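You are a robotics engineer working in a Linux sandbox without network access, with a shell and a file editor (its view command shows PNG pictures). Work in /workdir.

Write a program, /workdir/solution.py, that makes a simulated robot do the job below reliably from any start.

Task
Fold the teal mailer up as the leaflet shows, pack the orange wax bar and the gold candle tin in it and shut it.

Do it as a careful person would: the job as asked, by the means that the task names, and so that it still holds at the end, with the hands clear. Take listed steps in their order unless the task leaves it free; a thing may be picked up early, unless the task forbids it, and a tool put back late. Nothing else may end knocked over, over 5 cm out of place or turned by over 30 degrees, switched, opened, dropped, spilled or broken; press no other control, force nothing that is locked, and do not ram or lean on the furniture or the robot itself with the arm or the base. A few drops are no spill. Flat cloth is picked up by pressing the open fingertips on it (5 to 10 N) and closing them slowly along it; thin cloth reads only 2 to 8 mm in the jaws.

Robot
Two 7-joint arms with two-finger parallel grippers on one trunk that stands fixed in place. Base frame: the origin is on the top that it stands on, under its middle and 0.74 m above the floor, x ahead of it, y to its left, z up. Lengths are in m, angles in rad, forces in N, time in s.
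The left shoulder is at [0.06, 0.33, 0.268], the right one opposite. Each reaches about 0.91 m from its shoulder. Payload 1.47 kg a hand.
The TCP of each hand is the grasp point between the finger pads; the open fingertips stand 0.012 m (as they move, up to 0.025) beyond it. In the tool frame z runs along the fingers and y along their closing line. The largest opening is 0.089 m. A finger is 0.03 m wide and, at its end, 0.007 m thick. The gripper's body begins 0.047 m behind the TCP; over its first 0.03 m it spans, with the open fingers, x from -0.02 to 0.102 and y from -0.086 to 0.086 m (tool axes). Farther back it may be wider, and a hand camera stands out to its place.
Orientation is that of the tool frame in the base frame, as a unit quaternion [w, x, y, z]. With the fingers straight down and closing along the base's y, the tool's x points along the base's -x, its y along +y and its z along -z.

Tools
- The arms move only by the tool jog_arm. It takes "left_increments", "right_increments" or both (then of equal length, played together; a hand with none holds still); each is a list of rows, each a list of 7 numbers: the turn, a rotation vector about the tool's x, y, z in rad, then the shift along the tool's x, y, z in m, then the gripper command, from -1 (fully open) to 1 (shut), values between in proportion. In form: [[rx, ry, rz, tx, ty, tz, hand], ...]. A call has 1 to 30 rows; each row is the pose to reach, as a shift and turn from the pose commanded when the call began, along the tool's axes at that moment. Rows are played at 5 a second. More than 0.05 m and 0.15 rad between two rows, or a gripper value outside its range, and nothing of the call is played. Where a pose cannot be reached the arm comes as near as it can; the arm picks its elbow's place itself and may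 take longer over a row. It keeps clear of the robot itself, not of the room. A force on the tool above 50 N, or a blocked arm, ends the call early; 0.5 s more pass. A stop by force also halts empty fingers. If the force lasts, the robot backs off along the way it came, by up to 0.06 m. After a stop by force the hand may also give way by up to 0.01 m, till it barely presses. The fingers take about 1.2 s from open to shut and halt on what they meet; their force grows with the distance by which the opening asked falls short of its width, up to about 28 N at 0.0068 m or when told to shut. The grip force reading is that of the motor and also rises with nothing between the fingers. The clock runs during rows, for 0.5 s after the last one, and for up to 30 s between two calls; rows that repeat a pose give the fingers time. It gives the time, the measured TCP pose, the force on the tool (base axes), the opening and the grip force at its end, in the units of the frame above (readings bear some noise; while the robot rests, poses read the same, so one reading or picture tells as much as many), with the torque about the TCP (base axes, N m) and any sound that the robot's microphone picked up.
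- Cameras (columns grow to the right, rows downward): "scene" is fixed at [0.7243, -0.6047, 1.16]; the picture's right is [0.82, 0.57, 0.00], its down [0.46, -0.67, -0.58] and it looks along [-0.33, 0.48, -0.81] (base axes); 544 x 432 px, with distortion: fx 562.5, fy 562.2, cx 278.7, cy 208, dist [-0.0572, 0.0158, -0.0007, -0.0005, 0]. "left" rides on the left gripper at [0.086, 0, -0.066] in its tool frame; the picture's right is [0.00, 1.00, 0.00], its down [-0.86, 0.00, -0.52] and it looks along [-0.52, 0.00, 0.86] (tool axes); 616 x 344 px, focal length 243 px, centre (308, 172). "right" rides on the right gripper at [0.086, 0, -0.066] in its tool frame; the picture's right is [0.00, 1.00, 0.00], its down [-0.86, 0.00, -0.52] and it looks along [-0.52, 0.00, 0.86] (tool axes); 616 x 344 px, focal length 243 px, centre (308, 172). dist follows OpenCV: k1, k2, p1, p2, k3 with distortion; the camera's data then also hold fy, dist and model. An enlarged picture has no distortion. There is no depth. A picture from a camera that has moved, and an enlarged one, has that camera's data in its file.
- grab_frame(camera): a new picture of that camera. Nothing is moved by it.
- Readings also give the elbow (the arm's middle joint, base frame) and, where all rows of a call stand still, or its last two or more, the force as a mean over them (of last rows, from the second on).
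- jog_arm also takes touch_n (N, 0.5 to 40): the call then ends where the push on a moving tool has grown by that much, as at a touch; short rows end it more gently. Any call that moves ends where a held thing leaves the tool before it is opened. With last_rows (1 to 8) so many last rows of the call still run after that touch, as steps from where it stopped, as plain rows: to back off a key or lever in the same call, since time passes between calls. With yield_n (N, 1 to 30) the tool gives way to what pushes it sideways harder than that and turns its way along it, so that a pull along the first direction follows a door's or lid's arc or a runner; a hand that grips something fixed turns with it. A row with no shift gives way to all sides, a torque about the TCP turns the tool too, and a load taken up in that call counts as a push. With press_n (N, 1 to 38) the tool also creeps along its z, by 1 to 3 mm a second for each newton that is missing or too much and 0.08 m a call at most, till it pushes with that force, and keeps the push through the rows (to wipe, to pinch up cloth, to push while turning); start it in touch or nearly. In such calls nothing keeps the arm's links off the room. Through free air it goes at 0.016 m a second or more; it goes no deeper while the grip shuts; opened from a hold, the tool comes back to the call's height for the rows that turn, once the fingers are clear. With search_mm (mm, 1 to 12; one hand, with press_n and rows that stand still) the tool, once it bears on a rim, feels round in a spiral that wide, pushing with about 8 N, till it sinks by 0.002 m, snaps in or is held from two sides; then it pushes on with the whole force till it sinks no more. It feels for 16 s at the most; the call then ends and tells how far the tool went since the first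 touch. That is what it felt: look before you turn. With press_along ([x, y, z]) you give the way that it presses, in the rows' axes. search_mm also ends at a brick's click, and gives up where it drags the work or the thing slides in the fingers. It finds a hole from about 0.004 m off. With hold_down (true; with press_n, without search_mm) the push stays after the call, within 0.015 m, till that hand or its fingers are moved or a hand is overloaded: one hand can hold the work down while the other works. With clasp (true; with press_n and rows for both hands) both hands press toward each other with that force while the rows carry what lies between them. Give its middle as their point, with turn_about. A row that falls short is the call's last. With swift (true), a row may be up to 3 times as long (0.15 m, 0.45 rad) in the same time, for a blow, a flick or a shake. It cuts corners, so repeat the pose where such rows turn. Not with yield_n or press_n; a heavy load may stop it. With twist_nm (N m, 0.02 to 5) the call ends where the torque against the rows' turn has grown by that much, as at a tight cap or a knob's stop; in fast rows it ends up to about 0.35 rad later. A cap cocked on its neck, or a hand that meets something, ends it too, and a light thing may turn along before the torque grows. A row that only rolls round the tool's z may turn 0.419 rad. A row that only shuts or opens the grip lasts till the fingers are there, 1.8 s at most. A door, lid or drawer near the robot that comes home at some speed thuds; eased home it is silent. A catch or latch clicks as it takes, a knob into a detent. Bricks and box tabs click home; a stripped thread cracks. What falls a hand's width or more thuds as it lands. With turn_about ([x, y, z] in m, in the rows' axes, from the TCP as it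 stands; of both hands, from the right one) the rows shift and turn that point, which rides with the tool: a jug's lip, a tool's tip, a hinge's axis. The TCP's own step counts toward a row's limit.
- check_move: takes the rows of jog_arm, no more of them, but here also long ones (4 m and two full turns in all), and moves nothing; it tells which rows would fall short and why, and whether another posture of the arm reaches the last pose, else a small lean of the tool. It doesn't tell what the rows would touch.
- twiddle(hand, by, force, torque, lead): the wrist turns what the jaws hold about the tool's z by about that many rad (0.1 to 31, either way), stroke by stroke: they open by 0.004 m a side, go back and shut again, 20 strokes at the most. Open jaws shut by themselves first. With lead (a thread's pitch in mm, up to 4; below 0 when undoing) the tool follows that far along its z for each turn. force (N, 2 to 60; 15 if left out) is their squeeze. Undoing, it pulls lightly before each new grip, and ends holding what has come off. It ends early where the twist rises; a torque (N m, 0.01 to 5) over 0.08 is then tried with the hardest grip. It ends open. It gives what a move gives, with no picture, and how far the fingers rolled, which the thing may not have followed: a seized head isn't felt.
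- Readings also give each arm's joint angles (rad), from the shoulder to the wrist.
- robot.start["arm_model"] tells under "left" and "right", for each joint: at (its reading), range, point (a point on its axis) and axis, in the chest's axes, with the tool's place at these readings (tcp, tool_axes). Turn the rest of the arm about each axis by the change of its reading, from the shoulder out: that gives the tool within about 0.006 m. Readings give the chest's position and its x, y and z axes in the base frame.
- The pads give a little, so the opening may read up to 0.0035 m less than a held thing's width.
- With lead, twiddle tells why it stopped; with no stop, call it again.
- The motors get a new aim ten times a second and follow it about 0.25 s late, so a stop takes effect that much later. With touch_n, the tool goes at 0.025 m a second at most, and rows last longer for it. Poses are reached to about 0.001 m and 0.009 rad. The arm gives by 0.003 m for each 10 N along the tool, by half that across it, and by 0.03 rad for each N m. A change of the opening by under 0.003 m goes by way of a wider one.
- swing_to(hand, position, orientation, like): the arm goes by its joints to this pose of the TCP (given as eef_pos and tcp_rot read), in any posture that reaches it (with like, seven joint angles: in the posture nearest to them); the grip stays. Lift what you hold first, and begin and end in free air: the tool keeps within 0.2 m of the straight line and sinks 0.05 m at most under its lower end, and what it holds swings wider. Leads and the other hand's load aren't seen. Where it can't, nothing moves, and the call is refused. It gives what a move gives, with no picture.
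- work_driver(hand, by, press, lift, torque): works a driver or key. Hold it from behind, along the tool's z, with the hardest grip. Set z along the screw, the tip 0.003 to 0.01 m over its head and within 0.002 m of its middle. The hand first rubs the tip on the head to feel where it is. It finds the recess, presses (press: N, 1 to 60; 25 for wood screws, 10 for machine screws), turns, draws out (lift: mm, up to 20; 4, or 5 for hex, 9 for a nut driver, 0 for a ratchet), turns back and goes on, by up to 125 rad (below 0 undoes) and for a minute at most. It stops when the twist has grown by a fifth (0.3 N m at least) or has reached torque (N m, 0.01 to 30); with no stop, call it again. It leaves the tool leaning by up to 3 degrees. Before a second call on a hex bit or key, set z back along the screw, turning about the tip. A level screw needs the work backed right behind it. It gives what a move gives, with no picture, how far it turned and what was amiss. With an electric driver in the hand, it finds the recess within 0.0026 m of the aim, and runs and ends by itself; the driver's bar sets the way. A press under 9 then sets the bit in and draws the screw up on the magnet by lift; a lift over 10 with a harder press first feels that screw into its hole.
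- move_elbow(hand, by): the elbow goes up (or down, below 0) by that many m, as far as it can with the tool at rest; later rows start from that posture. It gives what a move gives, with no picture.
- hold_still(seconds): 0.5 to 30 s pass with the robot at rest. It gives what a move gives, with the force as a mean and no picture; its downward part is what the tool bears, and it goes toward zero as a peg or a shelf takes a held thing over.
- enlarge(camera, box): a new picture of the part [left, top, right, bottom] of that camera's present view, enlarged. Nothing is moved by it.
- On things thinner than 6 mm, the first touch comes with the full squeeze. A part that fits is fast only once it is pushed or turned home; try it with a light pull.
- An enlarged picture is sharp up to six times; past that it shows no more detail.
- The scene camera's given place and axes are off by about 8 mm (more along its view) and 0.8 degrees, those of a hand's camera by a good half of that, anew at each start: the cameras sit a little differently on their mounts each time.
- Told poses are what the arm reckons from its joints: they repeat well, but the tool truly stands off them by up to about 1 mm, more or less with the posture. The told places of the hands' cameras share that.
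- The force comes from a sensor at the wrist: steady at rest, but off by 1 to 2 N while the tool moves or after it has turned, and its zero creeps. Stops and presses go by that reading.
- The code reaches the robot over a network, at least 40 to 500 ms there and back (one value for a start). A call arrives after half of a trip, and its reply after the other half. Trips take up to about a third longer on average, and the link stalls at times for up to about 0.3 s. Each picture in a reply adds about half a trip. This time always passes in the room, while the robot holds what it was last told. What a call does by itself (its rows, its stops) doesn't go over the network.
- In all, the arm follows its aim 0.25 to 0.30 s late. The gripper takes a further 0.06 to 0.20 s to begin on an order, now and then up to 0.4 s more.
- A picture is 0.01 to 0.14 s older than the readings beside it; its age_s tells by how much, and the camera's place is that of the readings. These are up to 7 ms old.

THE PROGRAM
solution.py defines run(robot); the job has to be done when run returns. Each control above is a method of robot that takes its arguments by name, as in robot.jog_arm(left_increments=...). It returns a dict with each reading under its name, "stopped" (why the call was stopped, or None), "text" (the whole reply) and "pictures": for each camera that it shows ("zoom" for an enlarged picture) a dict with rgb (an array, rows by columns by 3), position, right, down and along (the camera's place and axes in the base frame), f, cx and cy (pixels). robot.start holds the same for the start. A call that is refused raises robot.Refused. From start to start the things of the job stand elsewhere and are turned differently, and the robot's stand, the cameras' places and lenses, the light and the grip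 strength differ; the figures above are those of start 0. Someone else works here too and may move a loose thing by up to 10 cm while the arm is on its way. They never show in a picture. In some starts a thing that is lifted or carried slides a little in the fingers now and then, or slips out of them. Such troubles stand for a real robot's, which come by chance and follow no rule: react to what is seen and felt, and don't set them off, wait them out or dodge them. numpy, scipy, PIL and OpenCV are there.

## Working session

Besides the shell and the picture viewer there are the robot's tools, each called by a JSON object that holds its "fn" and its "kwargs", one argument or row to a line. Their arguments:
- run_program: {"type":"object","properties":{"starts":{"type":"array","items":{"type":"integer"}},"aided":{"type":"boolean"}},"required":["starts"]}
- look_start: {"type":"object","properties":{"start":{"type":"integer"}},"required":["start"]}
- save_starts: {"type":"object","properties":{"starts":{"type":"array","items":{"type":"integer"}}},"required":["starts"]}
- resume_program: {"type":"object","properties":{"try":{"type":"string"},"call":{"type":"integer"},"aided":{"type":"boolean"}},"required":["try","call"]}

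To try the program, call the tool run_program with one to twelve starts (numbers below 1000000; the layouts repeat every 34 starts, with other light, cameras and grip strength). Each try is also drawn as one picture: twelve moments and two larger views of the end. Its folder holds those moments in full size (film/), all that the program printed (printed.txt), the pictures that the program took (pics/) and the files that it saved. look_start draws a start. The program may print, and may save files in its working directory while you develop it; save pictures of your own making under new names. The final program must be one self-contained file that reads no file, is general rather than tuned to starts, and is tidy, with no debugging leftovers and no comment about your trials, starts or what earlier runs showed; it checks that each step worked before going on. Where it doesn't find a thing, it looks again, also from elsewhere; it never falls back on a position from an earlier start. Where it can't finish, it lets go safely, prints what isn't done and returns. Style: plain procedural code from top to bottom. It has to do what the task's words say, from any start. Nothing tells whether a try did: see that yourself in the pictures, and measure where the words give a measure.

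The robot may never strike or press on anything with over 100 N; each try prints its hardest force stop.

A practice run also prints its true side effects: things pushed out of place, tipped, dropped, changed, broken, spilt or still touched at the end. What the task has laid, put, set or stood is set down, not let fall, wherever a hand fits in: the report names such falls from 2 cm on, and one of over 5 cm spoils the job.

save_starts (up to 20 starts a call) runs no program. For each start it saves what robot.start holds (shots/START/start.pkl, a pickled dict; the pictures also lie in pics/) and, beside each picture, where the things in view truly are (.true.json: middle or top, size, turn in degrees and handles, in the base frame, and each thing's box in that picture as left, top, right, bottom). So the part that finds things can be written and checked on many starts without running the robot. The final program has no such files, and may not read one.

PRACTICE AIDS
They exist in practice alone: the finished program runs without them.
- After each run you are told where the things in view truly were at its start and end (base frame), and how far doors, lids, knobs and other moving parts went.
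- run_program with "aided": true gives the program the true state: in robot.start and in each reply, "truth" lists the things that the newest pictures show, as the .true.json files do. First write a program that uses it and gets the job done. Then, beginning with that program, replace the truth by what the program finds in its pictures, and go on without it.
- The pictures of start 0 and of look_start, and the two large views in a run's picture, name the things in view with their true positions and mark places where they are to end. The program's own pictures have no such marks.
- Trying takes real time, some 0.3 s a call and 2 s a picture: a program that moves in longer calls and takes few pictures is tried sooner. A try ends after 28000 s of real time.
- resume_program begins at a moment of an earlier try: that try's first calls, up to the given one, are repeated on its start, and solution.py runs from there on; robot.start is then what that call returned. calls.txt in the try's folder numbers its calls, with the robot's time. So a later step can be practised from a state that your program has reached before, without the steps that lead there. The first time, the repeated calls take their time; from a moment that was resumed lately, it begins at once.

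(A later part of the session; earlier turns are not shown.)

```bash
cd /workdir && cat prog/d_pack.py && cat prog/e_lid.py
```

```text
# ---------------------------------------------------------------- packing

def parked(side):
    return np.array([540.0, side * 270, 400]), pointing_down(0), 89


def beside_tray(lean=15, z=100, gap=85):
    return tip((*BESIDE_TRAY, z), stance(-90, 0, -lean), gap)


def clearance(hand, joints, others):
    """The least room that an arm posture leaves to the mast, arm bases, mailer, goods and joint limits."""
    def to_block(point, low, high):
        return length(point - np.clip(point, low, high))

    arm, gripper = arm_balls(hand, joints)
    low, high = np.array(state["model"][hand]["range"]).T
    room = [min(*(joints - low), *(high - joints), joints[3] - 0.6, joints[5]) * 200 - 20]
    for point, radius in arm + gripper:
        room += [length(point[:2]) - 25 - radius, to_block(point, (20, 0, 0), (20, 0, 110)) - 55 - radius,
                 to_block(to_box(point), (-140, 55, 0), (140, 70, 170)) - radius,
                 to_block(to_box(point), (-85, 55, 0), (85, 70, 230)) - radius,
                 to_block(to_box(point), (-100, -60, 0), (100, 60, 66)) - radius, 485 - point[1] - radius]
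    for point, radius in gripper:
        for shoulder in state["shoulder"].values():
            room += [length((point - shoulder)[:2]) - 75 - radius, length(point - shoulder) - 125 - radius]
        room += [length(point - np.r_[other[:2], 15]) - 28 - radius for other in others]
    return min(room)


def choose_grasps(name, place, others):
    """The hand that takes a good across its width with the most room on the way, and its poses, best first."""
    width = GOODS[name]["width"]
    if name == "wax bar":
        ways = list(itertools.product((place[2], place[2] + 180), (0, -15, 15, -30, 30), (0, 34)))
    else:
        ways = [(heading, 0, 0) for heading in range(-120, 121, 20)]
    choices = []
    for hand in SIDE:
        first = plain_posture(hand, beside_tray())
        for (heading, skew, off_middle), lean in itertools.product(ways, (12, 20, 28)):
            if cos(heading + skew) < -0.8 or (off_middle and abs(skew) > 15):
                continue
            axes = pointing_down(heading + skew, lean)
            position = np.r_[place[:2], 2 + 15 * sin(lean)] + turn(UP, heading)[:, 0] * off_middle
            grasp = position - axes[:, 2] * tip_reach(width), axes, width + 24 + abs(skew) / 2
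            joints, room = first, 30
            for pose in rows_between(beside_tray(), drawn_back(grasp, 50), 1, 6) + [grasp]:
                joints, miss = solve_joints(hand, joints, pose, 3)
                room = min(room, clearance(hand, joints, others), 60 - miss)
            strain = abs(skew) / 3 + off_middle / 3 + lean / 8 + abs(joints[6]) + 4 * max(0, 1.8 - joints[3])
            choices.append((room + min(room, 10) - strain, hand, grasp))
    choices.sort(key=lambda choice: -choice[0])
    return choices[0][1], [grasp for _, hand, grasp in choices if hand == choices[0][1]]


def find_goods(names, attempt):
    """Look over the table until the first of these goods is seen; gives all that were seen on the way."""
    lookouts = [("left", 340, 200, 0), ("left", 290, 110, -40), ("left", 400, 300, 10)]
    lookouts = lookouts[attempt % 3:] + lookouts[:attempt % 3] + [("right", 400, -300, 0)]
    seen = {}
    for count, (hand, x, y, heading) in enumerate(lookouts):
        swing(hand, (np.array([x, y, 280.0]), pointing_down(heading), 89))
        view = take_view(hand)
        seen.update({name: place for name in names if (place := see_good(view, name)) is not None})
        if len(seen) == len(names) or (names[0] in seen and count > 0):
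            return seen
    raise RuntimeError("the " + names[0] + " was not found")


def pick_up(names, attempt):
    """Try to lift the first of these goods; gives the hand that holds it, or None."""
    name, seen = names[0], find_goods(names, attempt)
    place = seen.pop(name)
    hand, grasps = choose_grasps(name, place, list(seen.values()))
    go(HAND[-SIDE[hand]], parked(-SIDE[hand]))
    swing(hand, shifted(beside_tray(), 0, -60, 160))
    go(hand, beside_tray())
    grasp = next((grasp for grasp in grasps[:20] if reachable(hand, drawn_back(grasp, 50), grasp)), None)
    if grasp is None:
        raise RuntimeError("the " + name + " is out of reach")
    go(hand, drawn_back(grasp, 50))
    near = see_good(take_view(hand), name)
    if near is not None and length((near - place)[:2]) < 15:
        grasp = grasp[0] + np.r_[(near - place)[:2], 0], grasp[1], grasp[2]
        go(hand, drawn_back(grasp, 25), speed=80)
        if feel_to(hand, grasp, 4) < 3:
            set_gap(hand, 0)
            if holds(hand, name):
                state["holder"] = hand
                go(hand, shifted(state[hand], dz=30), speed=60)
                return hand
            set_gap(hand, grasp[2])
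        go(hand, drawn_back(grasp, 50))
    go(hand, beside_tray(), shifted(beside_tray(), 0, -60, 160), parked(SIDE[hand]))
    return None


def holds(hand, name):
    return abs(gap_of(hand) - GOODS[name]["width"]) < 5


def put_in(hand, name):
    """Carry a held good low over the table, then over the side wall, and set it down, unless it gets lost.

    One that sits badly in the fingers is set down beside the tray instead, to be taken anew.
    """
    def over(u, v, z):
        return tip((u, v, height + z), stance(-90, -7 * np.sign(slot), -min(lean, 22)))

    def beside(z):
        return with_gap(beside_tray(lean, height + z, width), 0)

    slot, width = GOODS[name]["slot"], GOODS[name]["width"]
    lean = np.degrees(np.arccos(-state[hand][1][2, 2]))
    height = 2 + 15 * sin(lean)
    go(hand, beside(30), speed=150)
    if not holds(hand, name):
        return
    place = see_good(take_view(hand), name, 30, held=True)
    offset = np.full(2, np.inf) if place is None else to_box(np.r_[place[:2], 0])[:2] - BESIDE_TRAY
    if length(offset) < 9:
        v = 5 - offset[1]
        locate()
        go(hand, shifted(state[hand], dz=60), speed=150)
        approach(hand, lambda: [over(slot, -5, 90), over(slot, v, 80)])
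        go(hand, over(slot, v, 80))
        if not holds(hand, name) or feel_to(hand, over(slot, v, 3), 3) < 25:
            set_gap(hand, width + 9)
            return
        go(hand, over(slot, -5, 112), speed=80)
        locate()
        go(hand, beside(112), beside(45), speed=150)
    feel_to(hand, beside(0), 8)
    set_gap(hand, width + 20)


def tidy_tray(hand):
    """Look into the tray and set right what lies in the way of flap or wings; gives the goods that are in it."""
    side = SIDE[hand]
    for chances in (2, 1, 0):
        go(hand, shifted(state[hand], 0, -8, max(0, 135 - state[hand][0][2])),
           tip((-10 * side, -30, 135), outward(side, 5, -5), 80))
        view = next(view for view in locate() if view["hand"] == hand)
        inside = {name: place for name in GOODS if (place := see_good(view, name, 3)) is not None
                  and (np.abs(to_box(np.r_[place[:2], 0])[:2]) < [90, 55]).all()}
        astray = [name for name, place in inside.items() if lies_astray(name, place)]
        if not astray or not chances:
            return list(inside)
        set_right(hand, astray[0], inside[astray[0]])


def lies_astray(name, place):
    u, v, _ = to_box(np.r_[place[:2], 0])
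    rim = GOODS[name]["rim"] @ turn(UP, place[2] - state["box"][2])[:2, :2].T
    return abs(u - GOODS[name]["slot"]) > 15 or v + rim[:, 1].min() < -47


def set_right(hand, name, place):
    """Take a good that lies in the tray, raise it a little and set it down in its place."""
    good = GOODS[name]
    u, v, _ = to_box(np.r_[place[:2], 0])
    skew = (place[2] - state["box"][2]) % 180 - 90 if name == "wax bar" else 0
    if abs(skew) > 50:
        return
    grasp = with_gap(tip((u, v, 9), stance(skew - 90, -0.28 * u, -8), good["width"]), good["width"] + 13)
    goal = tip((good["slot"], 4, 10), stance(-90, -0.28 * good["slot"], -8), good["width"])
    go(hand, shifted(grasp, 0, -8, 90), shifted(grasp, dz=22), speed=120)
    if feel_to(hand, grasp, 4) < 3:
        set_gap(hand, 0)
        if holds(hand, name):
            go(hand, shifted(state[hand], dz=6), with_gap(shifted(goal, dz=6), 0), speed=50)
            feel_to(hand, with_gap(goal, 0), 3)
        set_gap(hand, good["width"] + 9)


def pack_goods():
    hold_at(1, 66, WORK_Y - 20, 90)
    let_go()
    move({hand: [parked(SIDE[hand])] for hand in SIDE})
    for attempt in range(7):
        names = state["unpacked"]
        hand = pick_up(names, attempt)
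        if hand is not None:
            put_in(hand, names[0])
            state["holder"] = None
            inside = tidy_tray(hand)
            state["unpacked"] = [name for name in names if name not in inside]
            go(hand, tip((0, -90, 230), stance(-90), 89), parked(SIDE[hand]))
        if not state["unpacked"]:
            return
    raise RuntimeError("the " + names[0] + " could not be brought into the mailer")


# ---------------------------------------------------------------- shutting the lid

def on_lid(u, radius):
    """The point of the open lid that lies `radius` above its hinge."""
    back, lid = state["fold"]["back"], state["fold"]["back"] + state["fold"]["lid"]
    return np.array([u, 56.5 + 62.6 * cos(back) + radius * cos(lid), 1.5 + 62.6 * sin(back) + radius * sin(lid)])


def above_lid():
    return tip((30, -10, 270), stance(0, 8), 46)


def hold_flap(side):
    """Pinch the upright tuck flap from above with the hand of this side, after the other hand has let it go."""
    hand, other = HAND[side], HAND[-side]
    if state["holder"] == hand:
        return
    if state["holder"] == other:
        set_gap(other, 40)
        state["holder"] = None
        rest({other: [shifted(state[other], -side * 15, 0, 60), tip((-side * 170, -20, 240), outward(-side, 15), 40)]})
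    for _ in range(3):
        approach(hand, lambda: [tip((side * 150, -30, 255), outward(side, 15), 50),
                                tip(on_lid(side * 55, 128) + 63 * UP, outward(side, 15), 50)])
        go(hand, tip(on_lid(side * 40, 128), outward(side, 15), 50))
        go(hand, tip(on_lid(side * 40, 128), outward(side, 15)))
        if 1.5 < gap_of(hand) < 6:
            state["holder"] = hand
            return
        go(hand, with_gap(state[hand], 50), with_gap(shifted(state[hand], dz=70), 50))
    raise RuntimeError("the tuck flap could not be gripped")


def fold_wing(side):
    def pushing(angle):
        point = on_lid(side * 87.2, 66) + [side * (42 * cos(angle) + 1.5 * sin(angle)),
                                           1.5 * cos(angle) - 42 * sin(angle), 0]
        axes = outward(side, np.interp(angle, [0, 70], [3, 15]), np.interp(angle, [30, 150], [-8, -30]))
        return tip_against(point, (side * sin(angle), cos(angle), 0), axes)

    hand = HAND[side]
    if length(state["box"] - [state["edge"] - 62, LID_Y, 90]) > 25:
        rest({hand: [] for hand in SIDE})
        hold_at(-1, 62, LID_Y, 90)
        let_go()
    hold_flap(-side)
    go(hand, *[shifted(pushing(0), side * du, dv) for du, dv in ((38, -50), (36, 22), (0, 22))])
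    go(hand, *[pushing(angle) for angle in range(0, 155, 11)], speed=100)
    dwell(5)
    rest({hand: [pushing(angle) for angle in range(140, 69, -10)] + [tip((side * 150, -10, 150), pushing(70)[1])]})
    state["fold"]["wing", side] = 89
    confirm_crease(locate(), ("wing", side), (89, 40, 0))


def pin_side_wall():
    go("right", *[tip((u, -15, z), outward(-1, 15), 0, (-15, 0, 0)) for u, z in ((-135, 120), (-95, 80))])
    go("right", shifted(state["right"], dz=-15), speed=30)
    press_down("right", 24)


def fold_flap():
    hold_flap(1)
    pin_side_wall()
    _, v, z = on_lid(0, 110.4)
    gripping = state["left"]
    farthest = 100 + np.clip(state["fold"]["back"] + state["fold"]["lid"] - 92, 0, 10)
    go("left", *[pitched(gripping, v, z, angle) for angle in np.linspace(10, farthest, 10)])
    dwell(4)
    go("left", *[pitched(gripping, v, z, angle) for angle in range(90, 59, -10)])
    set_gap("left", 30)
    go("left", drawn_back(state["left"], 60), above_lid())
    swing("left", above_lid(), twist=0.3)
    state["holder"], state["fold"]["flap"] = "right", 57
    confirm_crease(locate(), "flap", (57, 10))


def shut_lid():
    """Cup lid and flap between the open fingers, lead the flap in behind the front wall, press home."""
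    def cupping(slope, tuck):
        droop = tuck - slope
        point = (10, 61.5 - 110.4 * cos(slope) - 34 * cos(droop) - 1.5 * sin(droop),
                 64 + 110.4 * sin(slope) - 34 * sin(droop) + 1.5 * cos(droop))
        return tip(point, stance(0, 8, min(15, slope - 44)), 46, (0, 23, 0))

    def pressing(slope, radius, lean):
        return tip((10, 57 - radius * cos(slope), 67.5 + radius * sin(slope)), stance(0, 8, lean), 46, (0, -23, 0))

    if state["holder"] is None:
        pin_side_wall()
        go("left", shifted(state["left"], dz=110), above_lid())
    first = cupping(atan2(110, 61.5 - on_lid(0, 110.4)[1]), 58)
    go("left", shifted(first, dz=50), first)
    go("left", *[cupping(*step) for step in ((80, 90), (70, 102), (59, 108), (45, 108), (34, 108), (23, 106))],
       speed=45)
    go("left", pressing(19, 75, -8), speed=40)
    press_down("right", 22)
    go("left", pressing(10, 82, 5), pressing(0, 85, 5), pressing(-3, 85, 5), speed=35)
    dwell(4)
    home = measured("left")[0][2] < pressing(0, 85, 5)[0][2] + 1
    rest({hand: [shifted(state[hand], dz=50)] for hand in SIDE})
    state["holder"] = None
    state["fold"].update(dict.fromkeys(("back", "lid", "flap", ("wing", 1), ("wing", -1)), 90))
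    confirm_crease([take_view(hand) for hand in SIDE], "lid", (90, 70, 50, 25))
    if not home:
        raise RuntimeError("the lid did not go all the way down")


# ---------------------------------------------------------------- the job

STEPS = (("finding the mailer", survey),
         ("raising the front wall", raise_front_wall),
         ("raising the back wall", raise_back_wall),
         ("folding in the ears on the right", fold_ears, -1),
         ("folding in the ears on the left", fold_ears, 1),
         ("rolling and locking the side wall on the left", roll_side_wall, 1),
         ("rolling and locking the side wall on the right", roll_side_wall, -1),
         ("packing the wax bar and the candle tin", pack_goods),
         ("folding the lid's wing on the left", fold_wing, 1),
         ("folding the lid's wing on the right", fold_wing, -1),
         ("folding the tuck flap", fold_flap),
         ("shutting the lid", shut_lid))


def begin(robot):
    model, chest = robot.start["arm_model"], np.array(robot.start["chest position"]) * 1000
    state.update(robot=robot, reading=robot.start, model=model, chest=chest, clicks=0, holder=None,
                 unpacked=list(GOODS), box=np.zeros(3), edge=None, fold={}, white={},
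                 mounts={hand: np.zeros(6) for hand in SIDE},
                 shoulder={hand: chest + np.array(model[hand]["point"][0]) * 1000 for hand in SIDE})
    state.update({hand: measured(hand) for hand in SIDE})


def stand_clear():
    """Set down what is carried, open both hands, draw them back along their fingers and raise them."""
    for hand in SIDE:
        try:
            if state["holder"] == hand and gap_of(hand) > 10:
                feel_to(hand, shifted(state[hand], dz=max(-140, 22 - state[hand][0][2])), 3)
            set_gap(hand, min(89, max(state[hand][2], gap_of(hand) + 12)))
            back = drawn_back(state[hand], 60)
            go(hand, back, shifted(back, dz=max(0, 280 - back[0][2])), speed=100)
        except (RuntimeError, state["robot"].Refused) as trouble:
            print("The", hand, "hand could not draw back:", trouble)
    state["holder"] = None


def try_step(title, step, *arguments):
    """Try a step up to three times, each time from the resting poses anew; tells whether it was done."""
    for attempt in range(3):
        try:
            if attempt and state["edge"] is not None:
                for hand in sorted(SIDE, key=lambda hand: SIDE[hand] * to_box(state[hand][0])[0]):
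                    swing(hand, shifted(resting(SIDE[hand]), dz=110))
                rest({hand: [] for hand in SIDE})
                locate()
            step(*arguments)
            return True
        except (RuntimeError, state["robot"].Refused) as trouble:
            print("Trouble in " + title + ":", trouble)
            stand_clear()
    return False


def run(robot):
    begin(robot)
    for number, step in enumerate(STEPS):
        if not try_step(*step):
            print("Not done:", "; ".join(title for title, *_ in STEPS[number:]))
            return
    print("The mailer is folded, packed and shut.")
```

```bash
cd /workdir && cat tools/mk && cat prog/z_dev.py && wc prog/*
```

```text
#!/bin/bash
# mk final | mk [last] [run stage]
cd /workdir
cat prog/[a-y]_*.py > solution.py
if [ "$1" != final ]; then
python - "$@" >> solution.py <<'P'
import sys,glob,pickle
a=sys.argv[1:]; R=None
if len(a)>1:
    R=open(glob.glob(f'runs/{a[1]}*/stage{a[2]}.pkl')[0],'rb').read(); print('resume at call',pickle.loads(R)[1],file=sys.stderr)
print('_LAST=',a[0] if a else 'len(STEPS)'); print('_RESUME=',R)
P
cat prog/z_dev.py >> solution.py
fi
python -m py_compile solution.py


# ================= development hooks
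import json as _json, pickle as _pickle, traceback as _tb, sys as _sys
import time as _time
_D={'t0':_time.time(),'n':0,'truth':{}}
def _say(*a):
    with open('say.txt','a') as f: print(*a,file=f)
def _f(v,d=0): return '('+' '.join(f'{x:.{d}f}' for x in v)+')'
_SH={'front wall':'F','back wall':'B','left front ear':'fe-','right front ear':'fe+','left back ear':'be-','right back ear':'be+','left outer wall':'o-','left wall top':'t-','left inner wall':'i-','right outer wall':'o+','right wall top':'t+','right inner wall':'i+','lid':'lid','left lid wing':'w-','right lid wing':'w+','tuck flap':'tk'}
def _angles(all=False):
    T=_D['truth']; L=_D.setdefault('last',{}); s=[]
    for k,v in _SH.items():
        if k in T and abs(T[k]['now']-(0 if all else L.get(k,0)))>1.5: s.append(f"{v}={T[k]['now']:.0f}"); L[k]=T[k]['now']
    for k,v in (('teal mailer','M'),('orange wax bar','bar'),('gold candle tin','tin')):
        if k in T:
            m=T[k]; x=np.r_[np.array(m['centre'])*1000,m['yaw'],m['tilt']]
            if all or np.abs(x-L.get(k,1e9)).max()>1.5: s.append(v+_f(x)); L[k]=x
    return ' '.join(s)
_command,_play,_look,_fit,_see,_crease,_choose=command,play,look,fit_outline,see_good,crease_angle,choose_grasps
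def _who():
    f=_sys._getframe(2)
    while f.f_code.co_name in ('go','move','rest','swing','untwist','set_gap','play','look','locate','command','dwell','<genexpr>','<dictcomp>'): f=f.f_back
    return f.f_code.co_name[:12]
def command(name,**k):
    if _D['n']>800 or _time.time()-_D['t0']>2400: _say('FAILED budget'); raise SystemExit
    r=_command(name,**k); _D['n']+=1
    for t in r.get('truth') or []: t['n']=_D['n']; _D['truth'][t['name'].replace('teal mailer ','')]=t
    with open('log.jsonl','a') as f: f.write(_json.dumps({'n':_D['n'],'name':name,'args':k,'r':{a:b for a,b in r.items() if a!='pictures'}})+'\n')
    if name!='grab_frame':
        _D['extra']=[l.split(': ',1)[-1][:110] for l in r['text'].split('\n') if 'out of reach' in l or not l.startswith(('left','right','chest','time_s','hardest','stop','head'))]
        if r['stopped']: _D['extra'].append('STOP '+r['stopped'][:70])
        if name=='check_move': _say(_D['n'],'check_move',r['text'][:150])
        elif name!='jog_arm': _say(_D['n'],f"{r['time_s']:.0f}s",_who(),name,k.get('hand',''),'|',_angles(),'!!'+str(_D['extra']) if _D['extra'] else '')
    return r
def play(paths,**o):
    s=_play(paths,**o); r=state['reading']; m=''
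    for h in SIDE:
        if h in paths:
            e=box_axes().T@(measured(h)[0]-paths[h][-1][0]); q=np.array(r[h+'_joint angles']); lim=np.array(state['model'][h]['range'])
            m+=' '+h[0].upper()+(' e'+_f(e) if length(e)>2.5 else '')+(f' g{gap_of(h):.1f}' if abs(gap_of(h)-state[h][2])>1 else '')
            if min((q-lim[:,0]).min(),(lim[:,1]-q).min())<0.15 or abs(q[2])>1.3 or q[5]<0.15: m+=' q'+_f(q,1)
        if length(force_on(h))>6.5: m+=f' F{h[0]}'+_f(force_on(h))
    _say(_D['n'],f"{r['time_s']:.0f}s",_who()+m,'|',_angles(),'!!'+str(_D['extra']) if _D['extra'] else '')
    return s
def _k(n): return n if isinstance(n,str) else ''.join(w[0] for w in n[0].split())+'+-'[n[1]<0]
def fit_outline(views,box,cal):
    with open('fits.pkl','ab') as f: _pickle.dump((_D['n'],[(v['hand'],v['position']) for v in views],{k:state.get(k) for k in ('fold','mounts','white','edge','model','chest')}|{'reading':{k:v for k,v in state['reading'].items() if 'joint' in k}},box,cal,_D['truth']),f)
    o=_fit(views,box,cal); m=_D['truth'].get('teal mailer')
    _say(_D['n'],'  fit %.2f'%o[0],_f(o[1],1),'d'+_f(o[1]-box),'err'+_f(o[1]-[m['centre'][0]*1000,m['centre'][1]*1000,m['yaw']],1) if m and m['n']>=_D['n']-2 else '',' '.join(f'{_k(k)}={v:.0f}' for k,v in o[2].items() if k in ('back','lid') or abs(v-state['fold'][k])>3))
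    return o
def see_good(view,name,*a,**kw):
    o=_see(view,name,*a,**kw); m=[t for k,t in _D['truth'].items() if k in ('orange '+name,'gold '+name)]
    _say(_D['n'],'  see',name,a or '',None if o is None else _f(o),('true'+_f(np.r_[np.array(m[0]['centre'])*1000,m[0]['yaw']%180])) if m else ''); return o
def crease_angle(views,name,c):
    o=_crease(views,name,c); s=np.array([overlap(views,state["box"],folded_panels({**state["fold"],name:a})) for a in c]); _say('   check',_k(name),o,_f(s-s[0])); return o
def choose_grasps(*a):
    o=_choose(*a); R=o[1][0][1]; _say('   grasp',o[0],'heading %.0f lean %.0f'%(atan2(R[1,0],R[0,0]),np.degrees(np.arccos(-R[2,2])))); return o
_tilt=tilt_angle
def tilt_angle(*a):
    o=_tilt(*a); _say('   TILT',o,'true',_D['truth'].get('teal mailer',{}).get('tilt')); return o
_clear=stand_clear
def stand_clear():
    _say('TROUBLE',repr(_sys.exc_info()[1])[:200])
    for c in ('left','right','scene'): command('grab_frame',camera=c)
    _clear()
def run(robot):
    first=0
    if _RESUME:
        first,n,st=_pickle.loads(_RESUME); state.update(st,robot=robot); _D['n']=n
        for t in robot.start.get('truth') or []: t['n']=n; _D['truth'][t['name'].replace('teal mailer ','')]=t
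    else: begin(robot)
    for k in range(first,_LAST):
        _pickle.dump((k,_D['n'],{a:b for a,b in state.items() if a!='robot'} | {'reading':{a:b for a,b in state['reading'].items() if a not in ('pictures','truth')}}),open(f'stage{k}.pkl','wb'))
        _say('==',k,STEPS[k][1].__name__,'call',_D['n'],'edge',state.get('edge'),_angles(True))
        try: ok=try_step(*STEPS[k])
        except Exception: _say(_tb.format_exc()); ok=False
        if not ok: _say('FAILED'); return
    _pickle.dump((_LAST,_D['n'],{a:b for a,b in state.items() if a!='robot'} | {'reading':{a:b for a,b in state['reading'].items() if a not in ('pictures','truth')}}),open(f'stage{_LAST}.pkl','wb'))
    _say('== END call',_D['n'],_angles(True))
  285  1383 10668 prog/a_base.py
  308  1941 15785 prog/b_vision.py
  401  2303 17891 prog/c_tray.py
  194  1138  8941 prog/d_pack.py
  170   906  7776 prog/e_lid.py
   80   443  5780 prog/z_dev.py
 1438  8114 66841 total
```

```bash
cd /workdir && cat prog/a_base.py && tools/mk 12 076_start232 7
```

```text
"""Fold the teal mailer, pack the wax bar and the candle tin in it, and shut it.

Lengths are in mm and angles in degrees. A pose is (TCP position, tool axes, finger gap).
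The mailer's frame has its origin under the middle of its floor: u runs along the front
wall toward the robot's left, v toward the lid, z up. A side is +1 (+u) or -1 (-u).
Flat card cannot be lifted off the table, so panels are lifted where they overhang its edge.
"""
import itertools
import re

import cv2
import numpy as np
from scipy import ndimage
from scipy.spatial.transform import Rotation

HAND = {1: "left", -1: "right"}
SIDE = {"left": 1, "right": -1}
UP = np.array([0.0, 0.0, 1.0])
WORK_Y = -135
LID_Y = -35
BESIDE_TRAY = (200, -5)

state = {}


# ---------------------------------------------------------------- geometry

def sin(angle):
    return np.sin(np.radians(angle))


def cos(angle):
    return np.cos(np.radians(angle))


def tan(angle):
    return np.tan(np.radians(angle))


def atan2(y, x):
    return np.degrees(np.arctan2(y, x))


def length(vector):
    return float(np.linalg.norm(vector))


def unit(vector):
    return np.array(vector, float) / length(vector)


def rotation(vector):
    return cv2.Rodrigues(np.array(vector, float))[0]


def rotation_vector(matrix):
    return Rotation.from_matrix(matrix).as_rotvec()


def turn(axis, angle):
    return rotation(unit(axis) * np.radians(angle))


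def box_axes():
    return turn(UP, state["box"][2])


def to_base(point):
    return box_axes() @ np.array(point, float) + [state["box"][0], state["box"][1], 0]


def to_box(point):
    return box_axes().T @ (point - np.array([state["box"][0], state["box"][1], 0]))


def pointing_down(heading, lean=0):
    """Tool axes with the camera toward a heading of the base frame, leaning that way."""
    return turn(UP, heading) @ turn([0, 1, 0], lean) @ np.diag([1.0, -1.0, -1.0])


def stance(heading, lean_u=0, lean_v=0):
    """Tool axes with the camera toward a heading from +u and the wrist leaning along u and v."""
    axis = np.cross(UP, [tan(lean_u), tan(lean_v), 0])
    lean = turn(axis, atan2(length(axis), 1)) if length(axis) > 1e-9 else np.eye(3)
    return box_axes() @ lean @ pointing_down(heading)


def outward(side, lean_out=0, lean_v=0, forward=0):
    """A stance with the camera toward the given side, turned to the front by `forward`."""
    return stance(-90 + side * (90 - forward), side * lean_out, lean_v)


def tip_reach(gap):
    """How far the fingertips stand beyond the TCP at this gap."""
    return np.sqrt(55 ** 2 - (gap / 2 - 9) ** 2) - 30


def tip(point, axes, gap=0, part=(0, 0, 0)):
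    """The pose that puts a part of the fingertips (tool axes) at a point of the mailer's frame."""
    return to_base(point) - axes @ (np.array(part, float) + UP * tip_reach(gap)), axes, gap


def tip_against(point, normal, axes):
    """The pose in which the nearest corner of the shut fingertips touches a face at a point."""
    facing = np.clip(axes.T @ box_axes() @ np.array(normal, float) / 0.25, -1, 1)
    return tip(point, axes, 0, facing * [-15, -7, 0])


def shifted(pose, du=0, dv=0, dz=0):
    return pose[0] + box_axes() @ [du, dv, dz], pose[1], pose[2]


def drawn_back(pose, distance):
    return pose[0] - distance * pose[1][:, 2], pose[1], pose[2]


def with_gap(pose, gap):
    return pose[0], pose[1], gap


def pitched(pose, v, z, angle):
    """The pose turned forward about the line along u through (v, z)."""
    pivot, matrix = to_base((0, v, z)), turn(box_axes()[:, 0], angle)
    return pivot + matrix @ (pose[0] - pivot), matrix @ pose[1], pose[2]


# ---------------------------------------------------------------- arm model

def arm_links(hand, joints):
    """Joint points, joint axes, TCP and tool axes for these joint readings."""
    model = state["model"][hand]
    matrix, shift, points, axes = np.eye(3), state["chest"], [], []
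    for zero, point, axis, joint in zip(model["at"], model["point"], model["axis"], joints):
        point, axis = np.array(point) * 1000, np.array(axis)
        points.append(matrix @ point + shift)
        axes.append(matrix @ axis)
        step = rotation(axis * (joint - zero))
        shift, matrix = shift + matrix @ (point - step @ point), matrix @ step
    tcp = matrix @ model["tcp"] * 1000 + shift
    return np.array(points), np.array(axes), tcp, matrix @ np.array(model["tool_axes"]).T


def arm_balls(hand, joints):
    """Balls (middle, radius) that stand for the arm, and those for the gripper."""
    points, axes, tcp, tool = arm_links(hand, joints)
    bend = points[4] + axes[4] * ((points[3] - points[4]) @ axes[4])
    elbow = [(points[2], 60)] + [(point + axes[3] * k, 60) for point in (points[3], bend) for k in (-85, 85)]
    forearm = [(bend + (points[4] - bend) * k, 55) for k in (0.25, 0.5, 0.75, 1)]
    gripper = [(tcp + tool @ ball[:3], ball[3]) for ball in (
        (0, 0, -90, 50), (0, 0, -160, 50), (0, 0, -205, 50), (0, 0, -250, 50), (93, 0, -78, 33),
        (0, 70, -50, 18), (0, -70, -50, 18), (0, 48, 0, 14), (0, -48, 0, 14), (-40, 0, -100, 25))]
    return elbow + forearm, gripper


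def solve_joints(hand, joints, pose, steps, elbow_free=True):
    """Move the model's joints toward a pose; also gives the distance that is left."""
    for _ in range(steps):
        points, axes, tcp, tool = arm_links(hand, joints)
        error = np.r_[pose[0] - tcp, 300 * rotation_vector(pose[1] @ tool.T)]
        slope = np.vstack([np.cross(axes, tcp - points).T, 300 * axes.T])
        slope[:, 2] *= elbow_free
        change = slope.T @ np.linalg.solve(slope @ slope.T + 30 * np.eye(6), error)
        joints = joints + change * 0.6 / max(0.6, np.abs(change).max())
    return joints, length(error)


def plain_posture(hand, pose, twist=0.62):
    """Joints that reach a pose with the elbow up; a left elbow that leans back is turned off the room's wall."""
    wrist = pose[0] - 250 * pose[1][:, 2] - state["shoulder"][hand]
    guess = np.array([-SIDE[hand] * np.arctan2(wrist[1], wrist[0]), 0.2, 0, 2.2, 0, 0.8, 0])
    joints = solve_joints(hand, guess, pose, 20, elbow_free=False)[0]
    twist *= np.clip(-joints[1] / 0.3, 0, 1) * (hand == "left")
    return solve_joints(hand, joints + [-twist, 0, twist, 0, 0, 0, 0], pose, 8, elbow_free=False)[0]


# ---------------------------------------------------------------- motion

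def command(name, **arguments):
    reply = getattr(state["robot"], name)(**arguments)
    if "left_eef_pos" in reply:
        state["reading"] = reply
    state["clicks"] += reply["text"].count("click")
    return reply


def gap_of(hand):
    return state["reading"][hand + "_finger_gap"] * 1000


def force_on(hand):
    """The force on the tool, in the mailer's axes."""
    return box_axes().T @ state["reading"][hand + "_force"]


def measured(hand):
    w, x, y, z = state["reading"][hand + "_tcp_rot"]
    position = np.array(state["reading"][hand + "_eef_pos"]) * 1000
    return position, Rotation.from_quat([x, y, z, w]).as_matrix(), gap_of(hand)


def rows_between(start, end, speed, count=None):
    spin = rotation_vector(start[1].T @ end[1])
    count = count or int(5 * max(length(end[0] - start[0]) / speed, length(spin) / 0.65)) + 1
    return [(start[0] + (end[0] - start[0]) * k / count, start[1] @ rotation(spin * k / count), end[2])
            for k in range(1, count + 1)]


def increments(paths):
    """The robot's rows for these paths of poses."""
    return {hand + "_increments": [np.r_[rotation_vector(state[hand][1].T @ axes),
                                         state[hand][1].T @ (position - state[hand][0]) / 1000,
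                                         np.clip(1 - gap / 44.5, -1, 1)].tolist() for position, axes, gap in path]
            for hand, path in paths.items()}


def reachable(hand, *poses):
    return "would fall short" not in command("check_move", **increments({hand: poses}))["text"]


def play(paths, **options):
    """Play up to 30 rows of poses for one hand or both; gives the number of rows that were played."""
    reply = command("jog_arm", **increments(paths), **options)
    why = reply["stopped"] or " ".join(reply[key] for key in reply if "out of reach" in key)
    played = int((re.findall(r"row (\d+)", why) or [len(path) for path in paths.values()])[0])
    state.update({hand: path[played - 1] for hand, path in paths.items()})
    lag = max(length(state[hand][0] - measured(hand)[0]) for hand in paths)
    if why:
        state.update({hand: with_gap(measured(hand), state[hand][2])
                      for hand in (SIDE if reply["stopped"] else paths)})
    if "its limit" in why or "blocked" in why or ("short by" in why and lag > 45):
        raise RuntimeError("a move ended early: " + why)
    return played


def move(routes, speed=200):
    """Lead the hands through their lists of poses at the same time."""
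    for _ in range(10):
        paths = {hand: [row for start, end in zip([state[hand]] + list(poses), poses)
                        for row in rows_between(start, end, speed)] for hand, poses in routes.items()}
        count = max(len(path) for path in paths.values())
        paths = {hand: path + path[-1:] * (count - len(path)) for hand, path in paths.items()}
        played = play({hand: path[:30] for hand, path in paths.items()})
        if played == count:
            return
        routes = {hand: path[played:] for hand, path in paths.items()}
    raise RuntimeError("a move keeps falling short")


def go(hand, *poses, speed=200):
    move({hand: poses}, speed)


def feel_to(hand, pose, force):
    """Go slowly to a pose, but stop at a touch; gives the distance that was left."""
    play({hand: rows_between(state[hand], pose, 26)}, touch_n=force)
    return length(state[hand][0] - pose[0])


def set_gap(hand, gap):
    go(hand, with_gap(state[hand], gap))


def swing(hand, pose, twist=0.62):
    """Reach a pose by the joints, which also straightens the arm's posture."""
    x, y, z, w = Rotation.from_matrix(pose[1]).as_quat().tolist()
    like = plain_posture(hand, pose, twist).tolist()
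    try:
        arrived = not command("swing_to", hand=hand, position=(pose[0] / 1000).tolist(),
                              orientation=[w, x, y, z], like=like)["stopped"]
    except state["robot"].Refused:
        arrived = False
    state[hand] = with_gap(pose if arrived else measured(hand), state[hand][2])
    if not arrived or state[hand][2] != pose[2]:
        go(hand, pose)


def untwist(hand):
    if abs(state["reading"][hand + "_joint angles"][2] - plain_posture(hand, state[hand])[2]) > 0.12:
        swing(hand, state[hand])


def dwell(seconds):
    command("hold_still", seconds=seconds)

resume at call 204
```

{"fn": "resume_program", "kwargs": {
  "try": "076_start232",
  "call": 204,
  "aided": true
}}

```text
start 232: the program ran to its end; ended at 604 s after 156 calls; force stops 0; side effects: none; picture: runs/077_start232/film.png
truly, at the start (base frame, m): teal mailer middle [0.162, 0.003, 0.002], turned 55.0 degrees; orange wax bar middle [0.171, 0.291, 0.009], turned -64.0 degrees; teal mailer inside top [0.159, 0.006, 0.003], turned 55.0 degrees; gold candle tin middle [0.312, 0.304, 0.01], turned 88.0 degrees; teal mailer right front ear middle [0.301, 0.053, 0.002], turned to -0.0 degrees (shut 90.0, open 0.0); teal mailer right inner wall middle [0.275, 0.167, 0.002], turned to 0.0 degrees (shut 90.0, open 0.0); teal mailer right wall top middle [0.256, 0.139, 0.002], turned to 0.0 degrees (shut 90.0, open 0.0); teal mailer front wall middle [0.234, -0.046, 0.002], turned to 0.0 degrees (shut 90.0, open 0.0); teal mailer right outer wall middle [0.236, 0.11, 0.002], turned to -0.0 degrees (shut 90.0, open 0.0); teal mailer right back ear middle [0.159, 0.151, 0.002], turned to 0.0 degrees (shut 90.0, open 0.0); teal mailer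 right lid wing middle [0.081, 0.194, 0.002], turned to 0.0 degrees (shut 90.0, open 0.0); teal mailer left front ear middle [0.165, -0.144, 0.002], turned to -0.0 degrees (shut 90.0, open 0.0)
truly, at the end (base frame, m): teal mailer right wall top middle [0.3, 0.057, 0.064], turned to 92.7 degrees (shut 90.0, open 0.0); teal mailer left wall top middle [0.293, -0.133, 0.064], turned to 92.8 degrees (shut 90.0, open 0.0); teal mailer right outer wall middle [0.3, 0.06, 0.033], turned to 89.6 degrees (shut 90.0, open 0.0); teal mailer right lid wing middle [0.299, 0.049, 0.039], turned to 89.0 degrees (shut 90.0, open 0.0); teal mailer left outer wall middle [0.293, -0.137, 0.033], turned to 89.6 degrees (shut 90.0, open 0.0); teal mailer left lid wing middle [0.292, -0.126, 0.039], turned to 89.2 degrees (shut 90.0, open 0.0); teal mailer right inner wall middle [0.3, 0.053, 0.033], turned to 86.6 degrees (shut 90.0, open 0.0); teal mailer left inner wall middle [0.293, -0.13, 0.033], turned to 86.5 degrees (shut 90.0, open 0.0); teal mailer lid middle [0.296, -0.038, 0.062], turned to 91.2 degrees (shut 90.0, open 0.0); teal mailer front wall middle [0.353, -0.04, 0.033], turned to 89.1 degrees (shut 90.0, open 0.0); teal mailer back wall middle [0.241, -0.036, 0.033], turned to 91.2 degrees (shut 90.0, open 0.0); thumb nut middle [0.243, -0.515, 0.008], turned -90.0 degrees; pipe rack middle [0.158, -0.55, 0.01], turned 90.0 degrees
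truly, parts that move: teal mailer right front ear turns from 90 (shut) to 0 (open) degrees: -0 at the start, -17.9 to 148.6 on the way, 89.5 at the end; teal mailer right inner wall turns from 90 (shut) to 0 (open) degrees: 0 at the start, 0 to 108.7 on the way, 86.6 at the end; teal mailer right wall top turns from 90 (shut) to 0 (open) degrees: 0 at the start, 0 to 98 on the way, 92.7 at the end; teal mailer front wall turns from 90 (shut) to 0 (open) degrees: 0 at the start, 0 to 143 on the way, 89.1 at the end; teal mailer right outer wall turns from 90 (shut) to 0 (open) degrees: -0 at the start, -0.1 to 90.4 on the way, 89.6 at the end; teal mailer right back ear turns from 90 (shut) to 0 (open) degrees: 0 at the start, -27.8 to 153.2 on the way, 89.5 at the end; teal mailer right lid wing turns from 90 (shut) to 0 (open) degrees: 0 at the start, -1.3 to 151.3 on the way, 89 at the end; teal mailer left front ear turns from 90 (shut) to 0 (open) degrees: -0 at the start, -17.9 to 149.1 on the way, 89.5 at the end
```

```bash
cd /workdir && awk '/^== 7/,/^== 8/' runs/077_start232/say.txt | cut -c1-170; tail -1 runs/077_start232/say.txt; tools/mk 8 076_start235 7
```

```text
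== 7 pack_goods call 204 edge 350.0 F=90 B=86 fe-=90 fe+=90 be+=90 t-=93 i-=86 o+=90 t+=93 i+=86 lid=4 M(317 -138 2 90 0) bar(171 291 9 -64 0) tin(312 304 10 88 0)
205 352s slide_to L g3.3 R | M(284 -159 2 90 0) 
207   fit 0.88 (283.0 -158.3 88.8) d(-1 -3 -1) err(-1.0 0.7 -1.2) lid=6 back=85 o+=96
208 354s let_go L |  
209 356s let_go L | be-=90 o-=90 
210 357s let_go swing_to left |  
211 360s pack_goods L R |  
212 362s find_goods swing_to left |  
213   see wax bar  (172 292 117) true(171 291 9 116)
213   see candle tin  (313 305 38) true(312 304 10 88)
   grasp right heading -33 lean 28
214 365s pick_up L |  
215 367s pick_up swing_to right |  
216 368s pick_up R |  
217 370s pick_up R |  
218 check_move every row is in reach
219 372s pick_up R |  
220   see wax bar  (167 292 117) true(171 291 9 116)
221 375s pick_up R |  
222 377s feel_to R |  
223 380s pick_up R g42.2 | bar(170 290 9 -33 0) 
224 381s pick_up R e(-1 -0 -4) g42.2 Fr(-1 -1 -7) | bar(171 288 34 -33 11) 
225 383s put_in R g42.2 | bar(296 41 38 -1 16) 
226   see wax bar (30,) (234 38 89) true(296 41 38 179)
227 390s feel_to R e(-0 -1 4) g42.2 | bar(298 41 13 -1 5) !!['STOP stopped in row 6 (right hand): the force on the tool changed by as muc']
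228 391s put_in R | bar(297 42 9 -1 0) 
229 395s tidy_tray R e(-0 3 -0) |  
231   fit 0.91 (284.4 -154.4 90.3) d(1 4 1) err(0.4 4.6 0.3) front=94 lid=8 back=85 o+=96
231   see wax bar (3,) (297 35 -2) true(297 42 9 179)
231   see candle tin (3,) None true(312 304 10 88)
232 400s pack_goods R e(-1 4 1) |  
233 402s find_goods swing_to left |  
234   see wax bar  (298 43 -1) true(297 42 9 179)
234   see candle tin  (313 304 16) true(312 304 10 88)
   grasp right heading 29 lean 20
235 405s pick_up L |  
236 407s pick_up swing_to right |  
237 408s pick_up R |  
238 410s pick_up R |  
239 check_move every row is in reach
240 412s pick_up R |  
241   see wax bar  (294 40 0) true(297 42 9 179)
242 413s pick_up R | bar(270 94 9 -1 0) 
243 415s feel_to R e(1 -3 7) | bar(261 110 8 -2 0) !!['STOP stopped in row 5 (right hand): the force on the tool changed by as muc']
244 416s pick_up R |  
245 421s pick_up R e(3 -1 1) |  
246 422s find_goods swing_to left |  
247   see wax bar  (263 113 -1) true(261 110 9 178)
247   see candle tin  (314 306 39) true(312 304 10 88)
   grasp left heading -1 lean 12
248 425s pick_up R e(3 -1 1) |  
249 427s pick_up swing_to left |  
250 428s pick_up L |  
251 430s pick_up L |  
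252 check_move every row is in reach
253 431s pick_up L |  
254   see wax bar  (263 110 -2) true(261 110 9 178)
255 433s pick_up L |  
256 434s feel_to L |  
257 436s pick_up L g42.2 |  
258 437s pick_up L g42.2 | bar(261 110 38 -1 0) 
259 438s put_in L g42.2 | bar(287 46 39 0 0) 
260   see wax bar (30,) (285 44 0) true(287 46 39 0)
262   fit 0.98 (284.0 -158.2 90.5) d(-0 -4 0) err(-0.0 0.8 0.5) fe-=86 lid=8 back=85
263 443s put_in L g42.2 | bar(287 46 98 0 0) 
264 445s approach L g42.2 | bar(282 -192 89 1 7) 
266   fit 0.99 (283.4 -159.7 90.4) d(-1 -1 -0) err(-0.6 -0.7 0.4) lid=5 back=87 o+=93
267 447s put_in L g42.2 | bar(281 -194 89 1 7) 
268 451s feel_to L g42.2 | bar(281 -193 14 1 6) !!['STOP stopped in row 15 (left hand): the force on the tool changed by as muc']
269 452s put_in L | bar(281 -193 12 1 0) 
270 456s tidy_tray L |  
272   fit 0.99 (283.6 -159.2 89.7) d(0 1 -1) err(-0.4 -0.2 -0.3) lid=7 be-=84 back=86
272   see wax bar (3,) (282 -196 1) true(281 -193 12 1)
272   see candle tin (3,) None true(312 304 10 88)
273 462s pack_goods L |  
274 464s find_goods swing_to left |  
275   see candle tin  (313 305 38) true(312 304 10 88)
   grasp left heading -40 lean 28
276 466s pick_up R |  
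277 468s pick_up swing_to left |  
278 470s pick_up L |  
279 472s pick_up L |  
280 check_move every row is in reach
281 474s pick_up L |  
282   see candle tin  (313 303 38) true(312 304 10 88)
283 475s pick_up L |  
284 477s feel_to L |  
285 479s pick_up L g54.4 |  
286 480s pick_up L g54.4 | tin(311 304 40 88 0) 
287 482s put_in L g54.4 | tin(289 40 41 128 0) 
288   see candle tin (30,) (286 39 47) true(288 40 40 128)
290   fit 0.97 (284.1 -157.6 90.4) d(0 2 1) err(0.1 1.4 0.4) front=94 lid=7 back=85
291 486s put_in L g54.4 | tin(288 41 100 128 0) 
292 487s approach L g54.4 | tin(282 -126 92 127 9) 
294   fit 0.98 (282.8 -159.2 90.3) d(-1 -2 -0) err(-1.2 -0.2 0.3) lid=5 back=87 o-=93
295 489s put_in L g54.4 |  
296 492s feel_to L g54.4 | tin(281 -127 17 127 7) !!['STOP stopped in row 15 (left hand): the force on the tool changed by as muc']
297 494s put_in L | tin(281 -126 13 127 0) 
298 497s tidy_tray L |  
300   fit 0.99 (283.5 -158.7 89.7) d(1 0 -1) err(-0.5 0.3 -0.3) lid=6 back=86
300   see wax bar (3,) (282 -198 0) true(281 -194 12 0)
300   see candle tin (3,) (282 -128 0) true(281 -126 13 127)
301 504s pack_goods L e(-1 -2 -1) |  
== 8 fold_wing call 301 edge 350.0 F=90 B=86 fe-=90 fe+=90 be-=90 be+=90 o-=90 t-=93 i-=86 o+=90 t+=93 i+=86 lid=4 M(284 -159 2 90 0) bar(281 -194 12 0 0) tin(281 -126 13
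== END call 360 F=89 B=86 fe-=90 fe+=90 be-=90 be+=90 o-=90 t-=93 i-=86 o+=90 t+=93 i+=87 lid=91 w-=89 w+=89 tk=88 M(296 -38 2 88 0) bar(293 -73 12 -2 0) tin(296 -5 13 125 0)resume at call 203
```

{"fn": "resume_program", "kwargs": {
  "try": "076_start235",
  "call": 203,
  "aided": true
}}

```text
start 235: the program ran to its end; ended at 640 s after 156 calls; force stops 0; side effects: none; picture: runs/078_start235/film.png
truly, at the start (base frame, m): teal mailer middle [0.233, -0.036, 0.002], turned 73.0 degrees; orange wax bar middle [0.159, 0.237, 0.009], turned 5.0 degrees; teal mailer inside top [0.229, -0.035, 0.003], turned 73.0 degrees; gold candle tin middle [0.295, 0.328, 0.01], turned -140.0 degrees; teal mailer front wall middle [0.317, -0.062, 0.002], turned to 0.0 degrees (shut 90.0, open 0.0); teal mailer right front ear middle [0.351, 0.053, 0.002], turned to -0.0 degrees (shut 90.0, open 0.0); teal mailer left front ear middle [0.28, -0.177, 0.002], turned to -0.0 degrees (shut 90.0, open 0.0); teal mailer right outer wall middle [0.271, 0.088, 0.002], turned to -0.0 degrees (shut 90.0, open 0.0); teal mailer right wall top middle [0.281, 0.121, 0.002], turned to 0.0 degrees (shut 90.0, open 0.0); teal mailer right inner wall middle [0.291, 0.154, 0.002], turned to 0.0 degrees (shut 90.0, open 0.0); teal mailer left outer wall middle [0.194, -0.161, 0.002], turned to 0.0 degrees (shut 90.0, open 0.0); teal mailer left wall top middle [0.184, -0.194, 0.002], turned to 0.0 degrees (shut 90.0, open 0.0); teal mailer back wall middle [0.149, -0.01, 0.002], turned to -0.0 degrees (shut 90.0, open 0.0); teal mailer right back ear middle [0.185, 0.104, 0.002], turned to 0.0 degrees (shut 90.0, open 0.0); teal mailer left inner wall middle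 [0.174, -0.227, 0.002], turned to 0.0 degrees (shut 90.0, open 0.0); teal mailer left back ear middle [0.115, -0.125, 0.002], turned to 0.0 degrees (shut 90.0, open 0.0)
truly, at the end (base frame, m): teal mailer middle [0.337, -0.155, 0.002], turned 90.0 degrees; orange wax bar middle [0.332, -0.19, 0.012], turned 0.0 degrees; teal mailer inside top [0.333, -0.155, 0.003], turned 90.0 degrees; gold candle tin middle [0.338, -0.123, 0.013], turned -83.0 degrees; teal mailer tuck flap middle [0.278, -0.155, 0.202], turned to 1.4 degrees (shut 90.0, open 0.0); teal mailer left lid wing middle [0.277, -0.265, 0.12], turned to 0.0 degrees (shut 90.0, open 0.0); teal mailer left wall top middle [0.337, -0.25, 0.064], turned to 92.6 degrees (shut 90.0, open 0.0); teal mailer lid middle [0.277, -0.155, 0.119], turned to 4.3 degrees (shut 90.0, open 0.0); teal mailer front wall middle [0.394, -0.155, 0.033], turned to 89.6 degrees (shut 90.0, open 0.0); teal mailer left outer wall middle [0.337, -0.253, 0.033], turned to 89.6 degrees (shut 90.0, open 0.0); teal mailer left inner wall middle [0.337, -0.246, 0.033], turned to 86.7 degrees (shut 90.0, open 0.0); teal mailer right wall top middle [0.337, -0.059, 0.064], turned to 92.8 degrees (shut 90.0, open 0.0); teal mailer right lid wing middle [0.277, -0.044, 0.12], turned to 1.2 degrees (shut 90.0, open 0.0)
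truly, parts that move: teal mailer front wall turns from 90 (shut) to 0 (open) degrees: 0 at the start, 0 to 141 on the way, 89.6 at the end; teal mailer right front ear turns from 90 (shut) to 0 (open) degrees: -0 at the start, -12.5 to 151.5 on the way, 89.5 at the end; teal mailer left front ear turns from 90 (shut) to 0 (open) degrees: -0 at the start, -12.5 to 149.4 on the way, 89.5 at the end; teal mailer right outer wall turns from 90 (shut) to 0 (open) degrees: -0 at the start, -0.1 to 90.4 on the way, 89.6 at the end; teal mailer right wall top turns from 90 (shut) to 0 (open) degrees: 0 at the start, 0 to 98.7 on the way, 92.8 at the end; teal mailer right inner wall turns from 90 (shut) to 0 (open) degrees: 0 at the start, 0 to 109.7 on the way, 86.6 at the end; teal mailer left outer wall turns from 90 (shut) to 0 (open) degrees: 0 at the start, 0 to 90.4 on the way, 89.6 at the end; teal mailer left wall top turns from 90 (shut) to 0 (open) degrees: 0 at the start, 0 to 99.3 on the way, 92.6 at the end
Trouble in packing the wax bar and the candle tin: a move keeps falling short
The right hand could not draw back: a move keeps falling short
```

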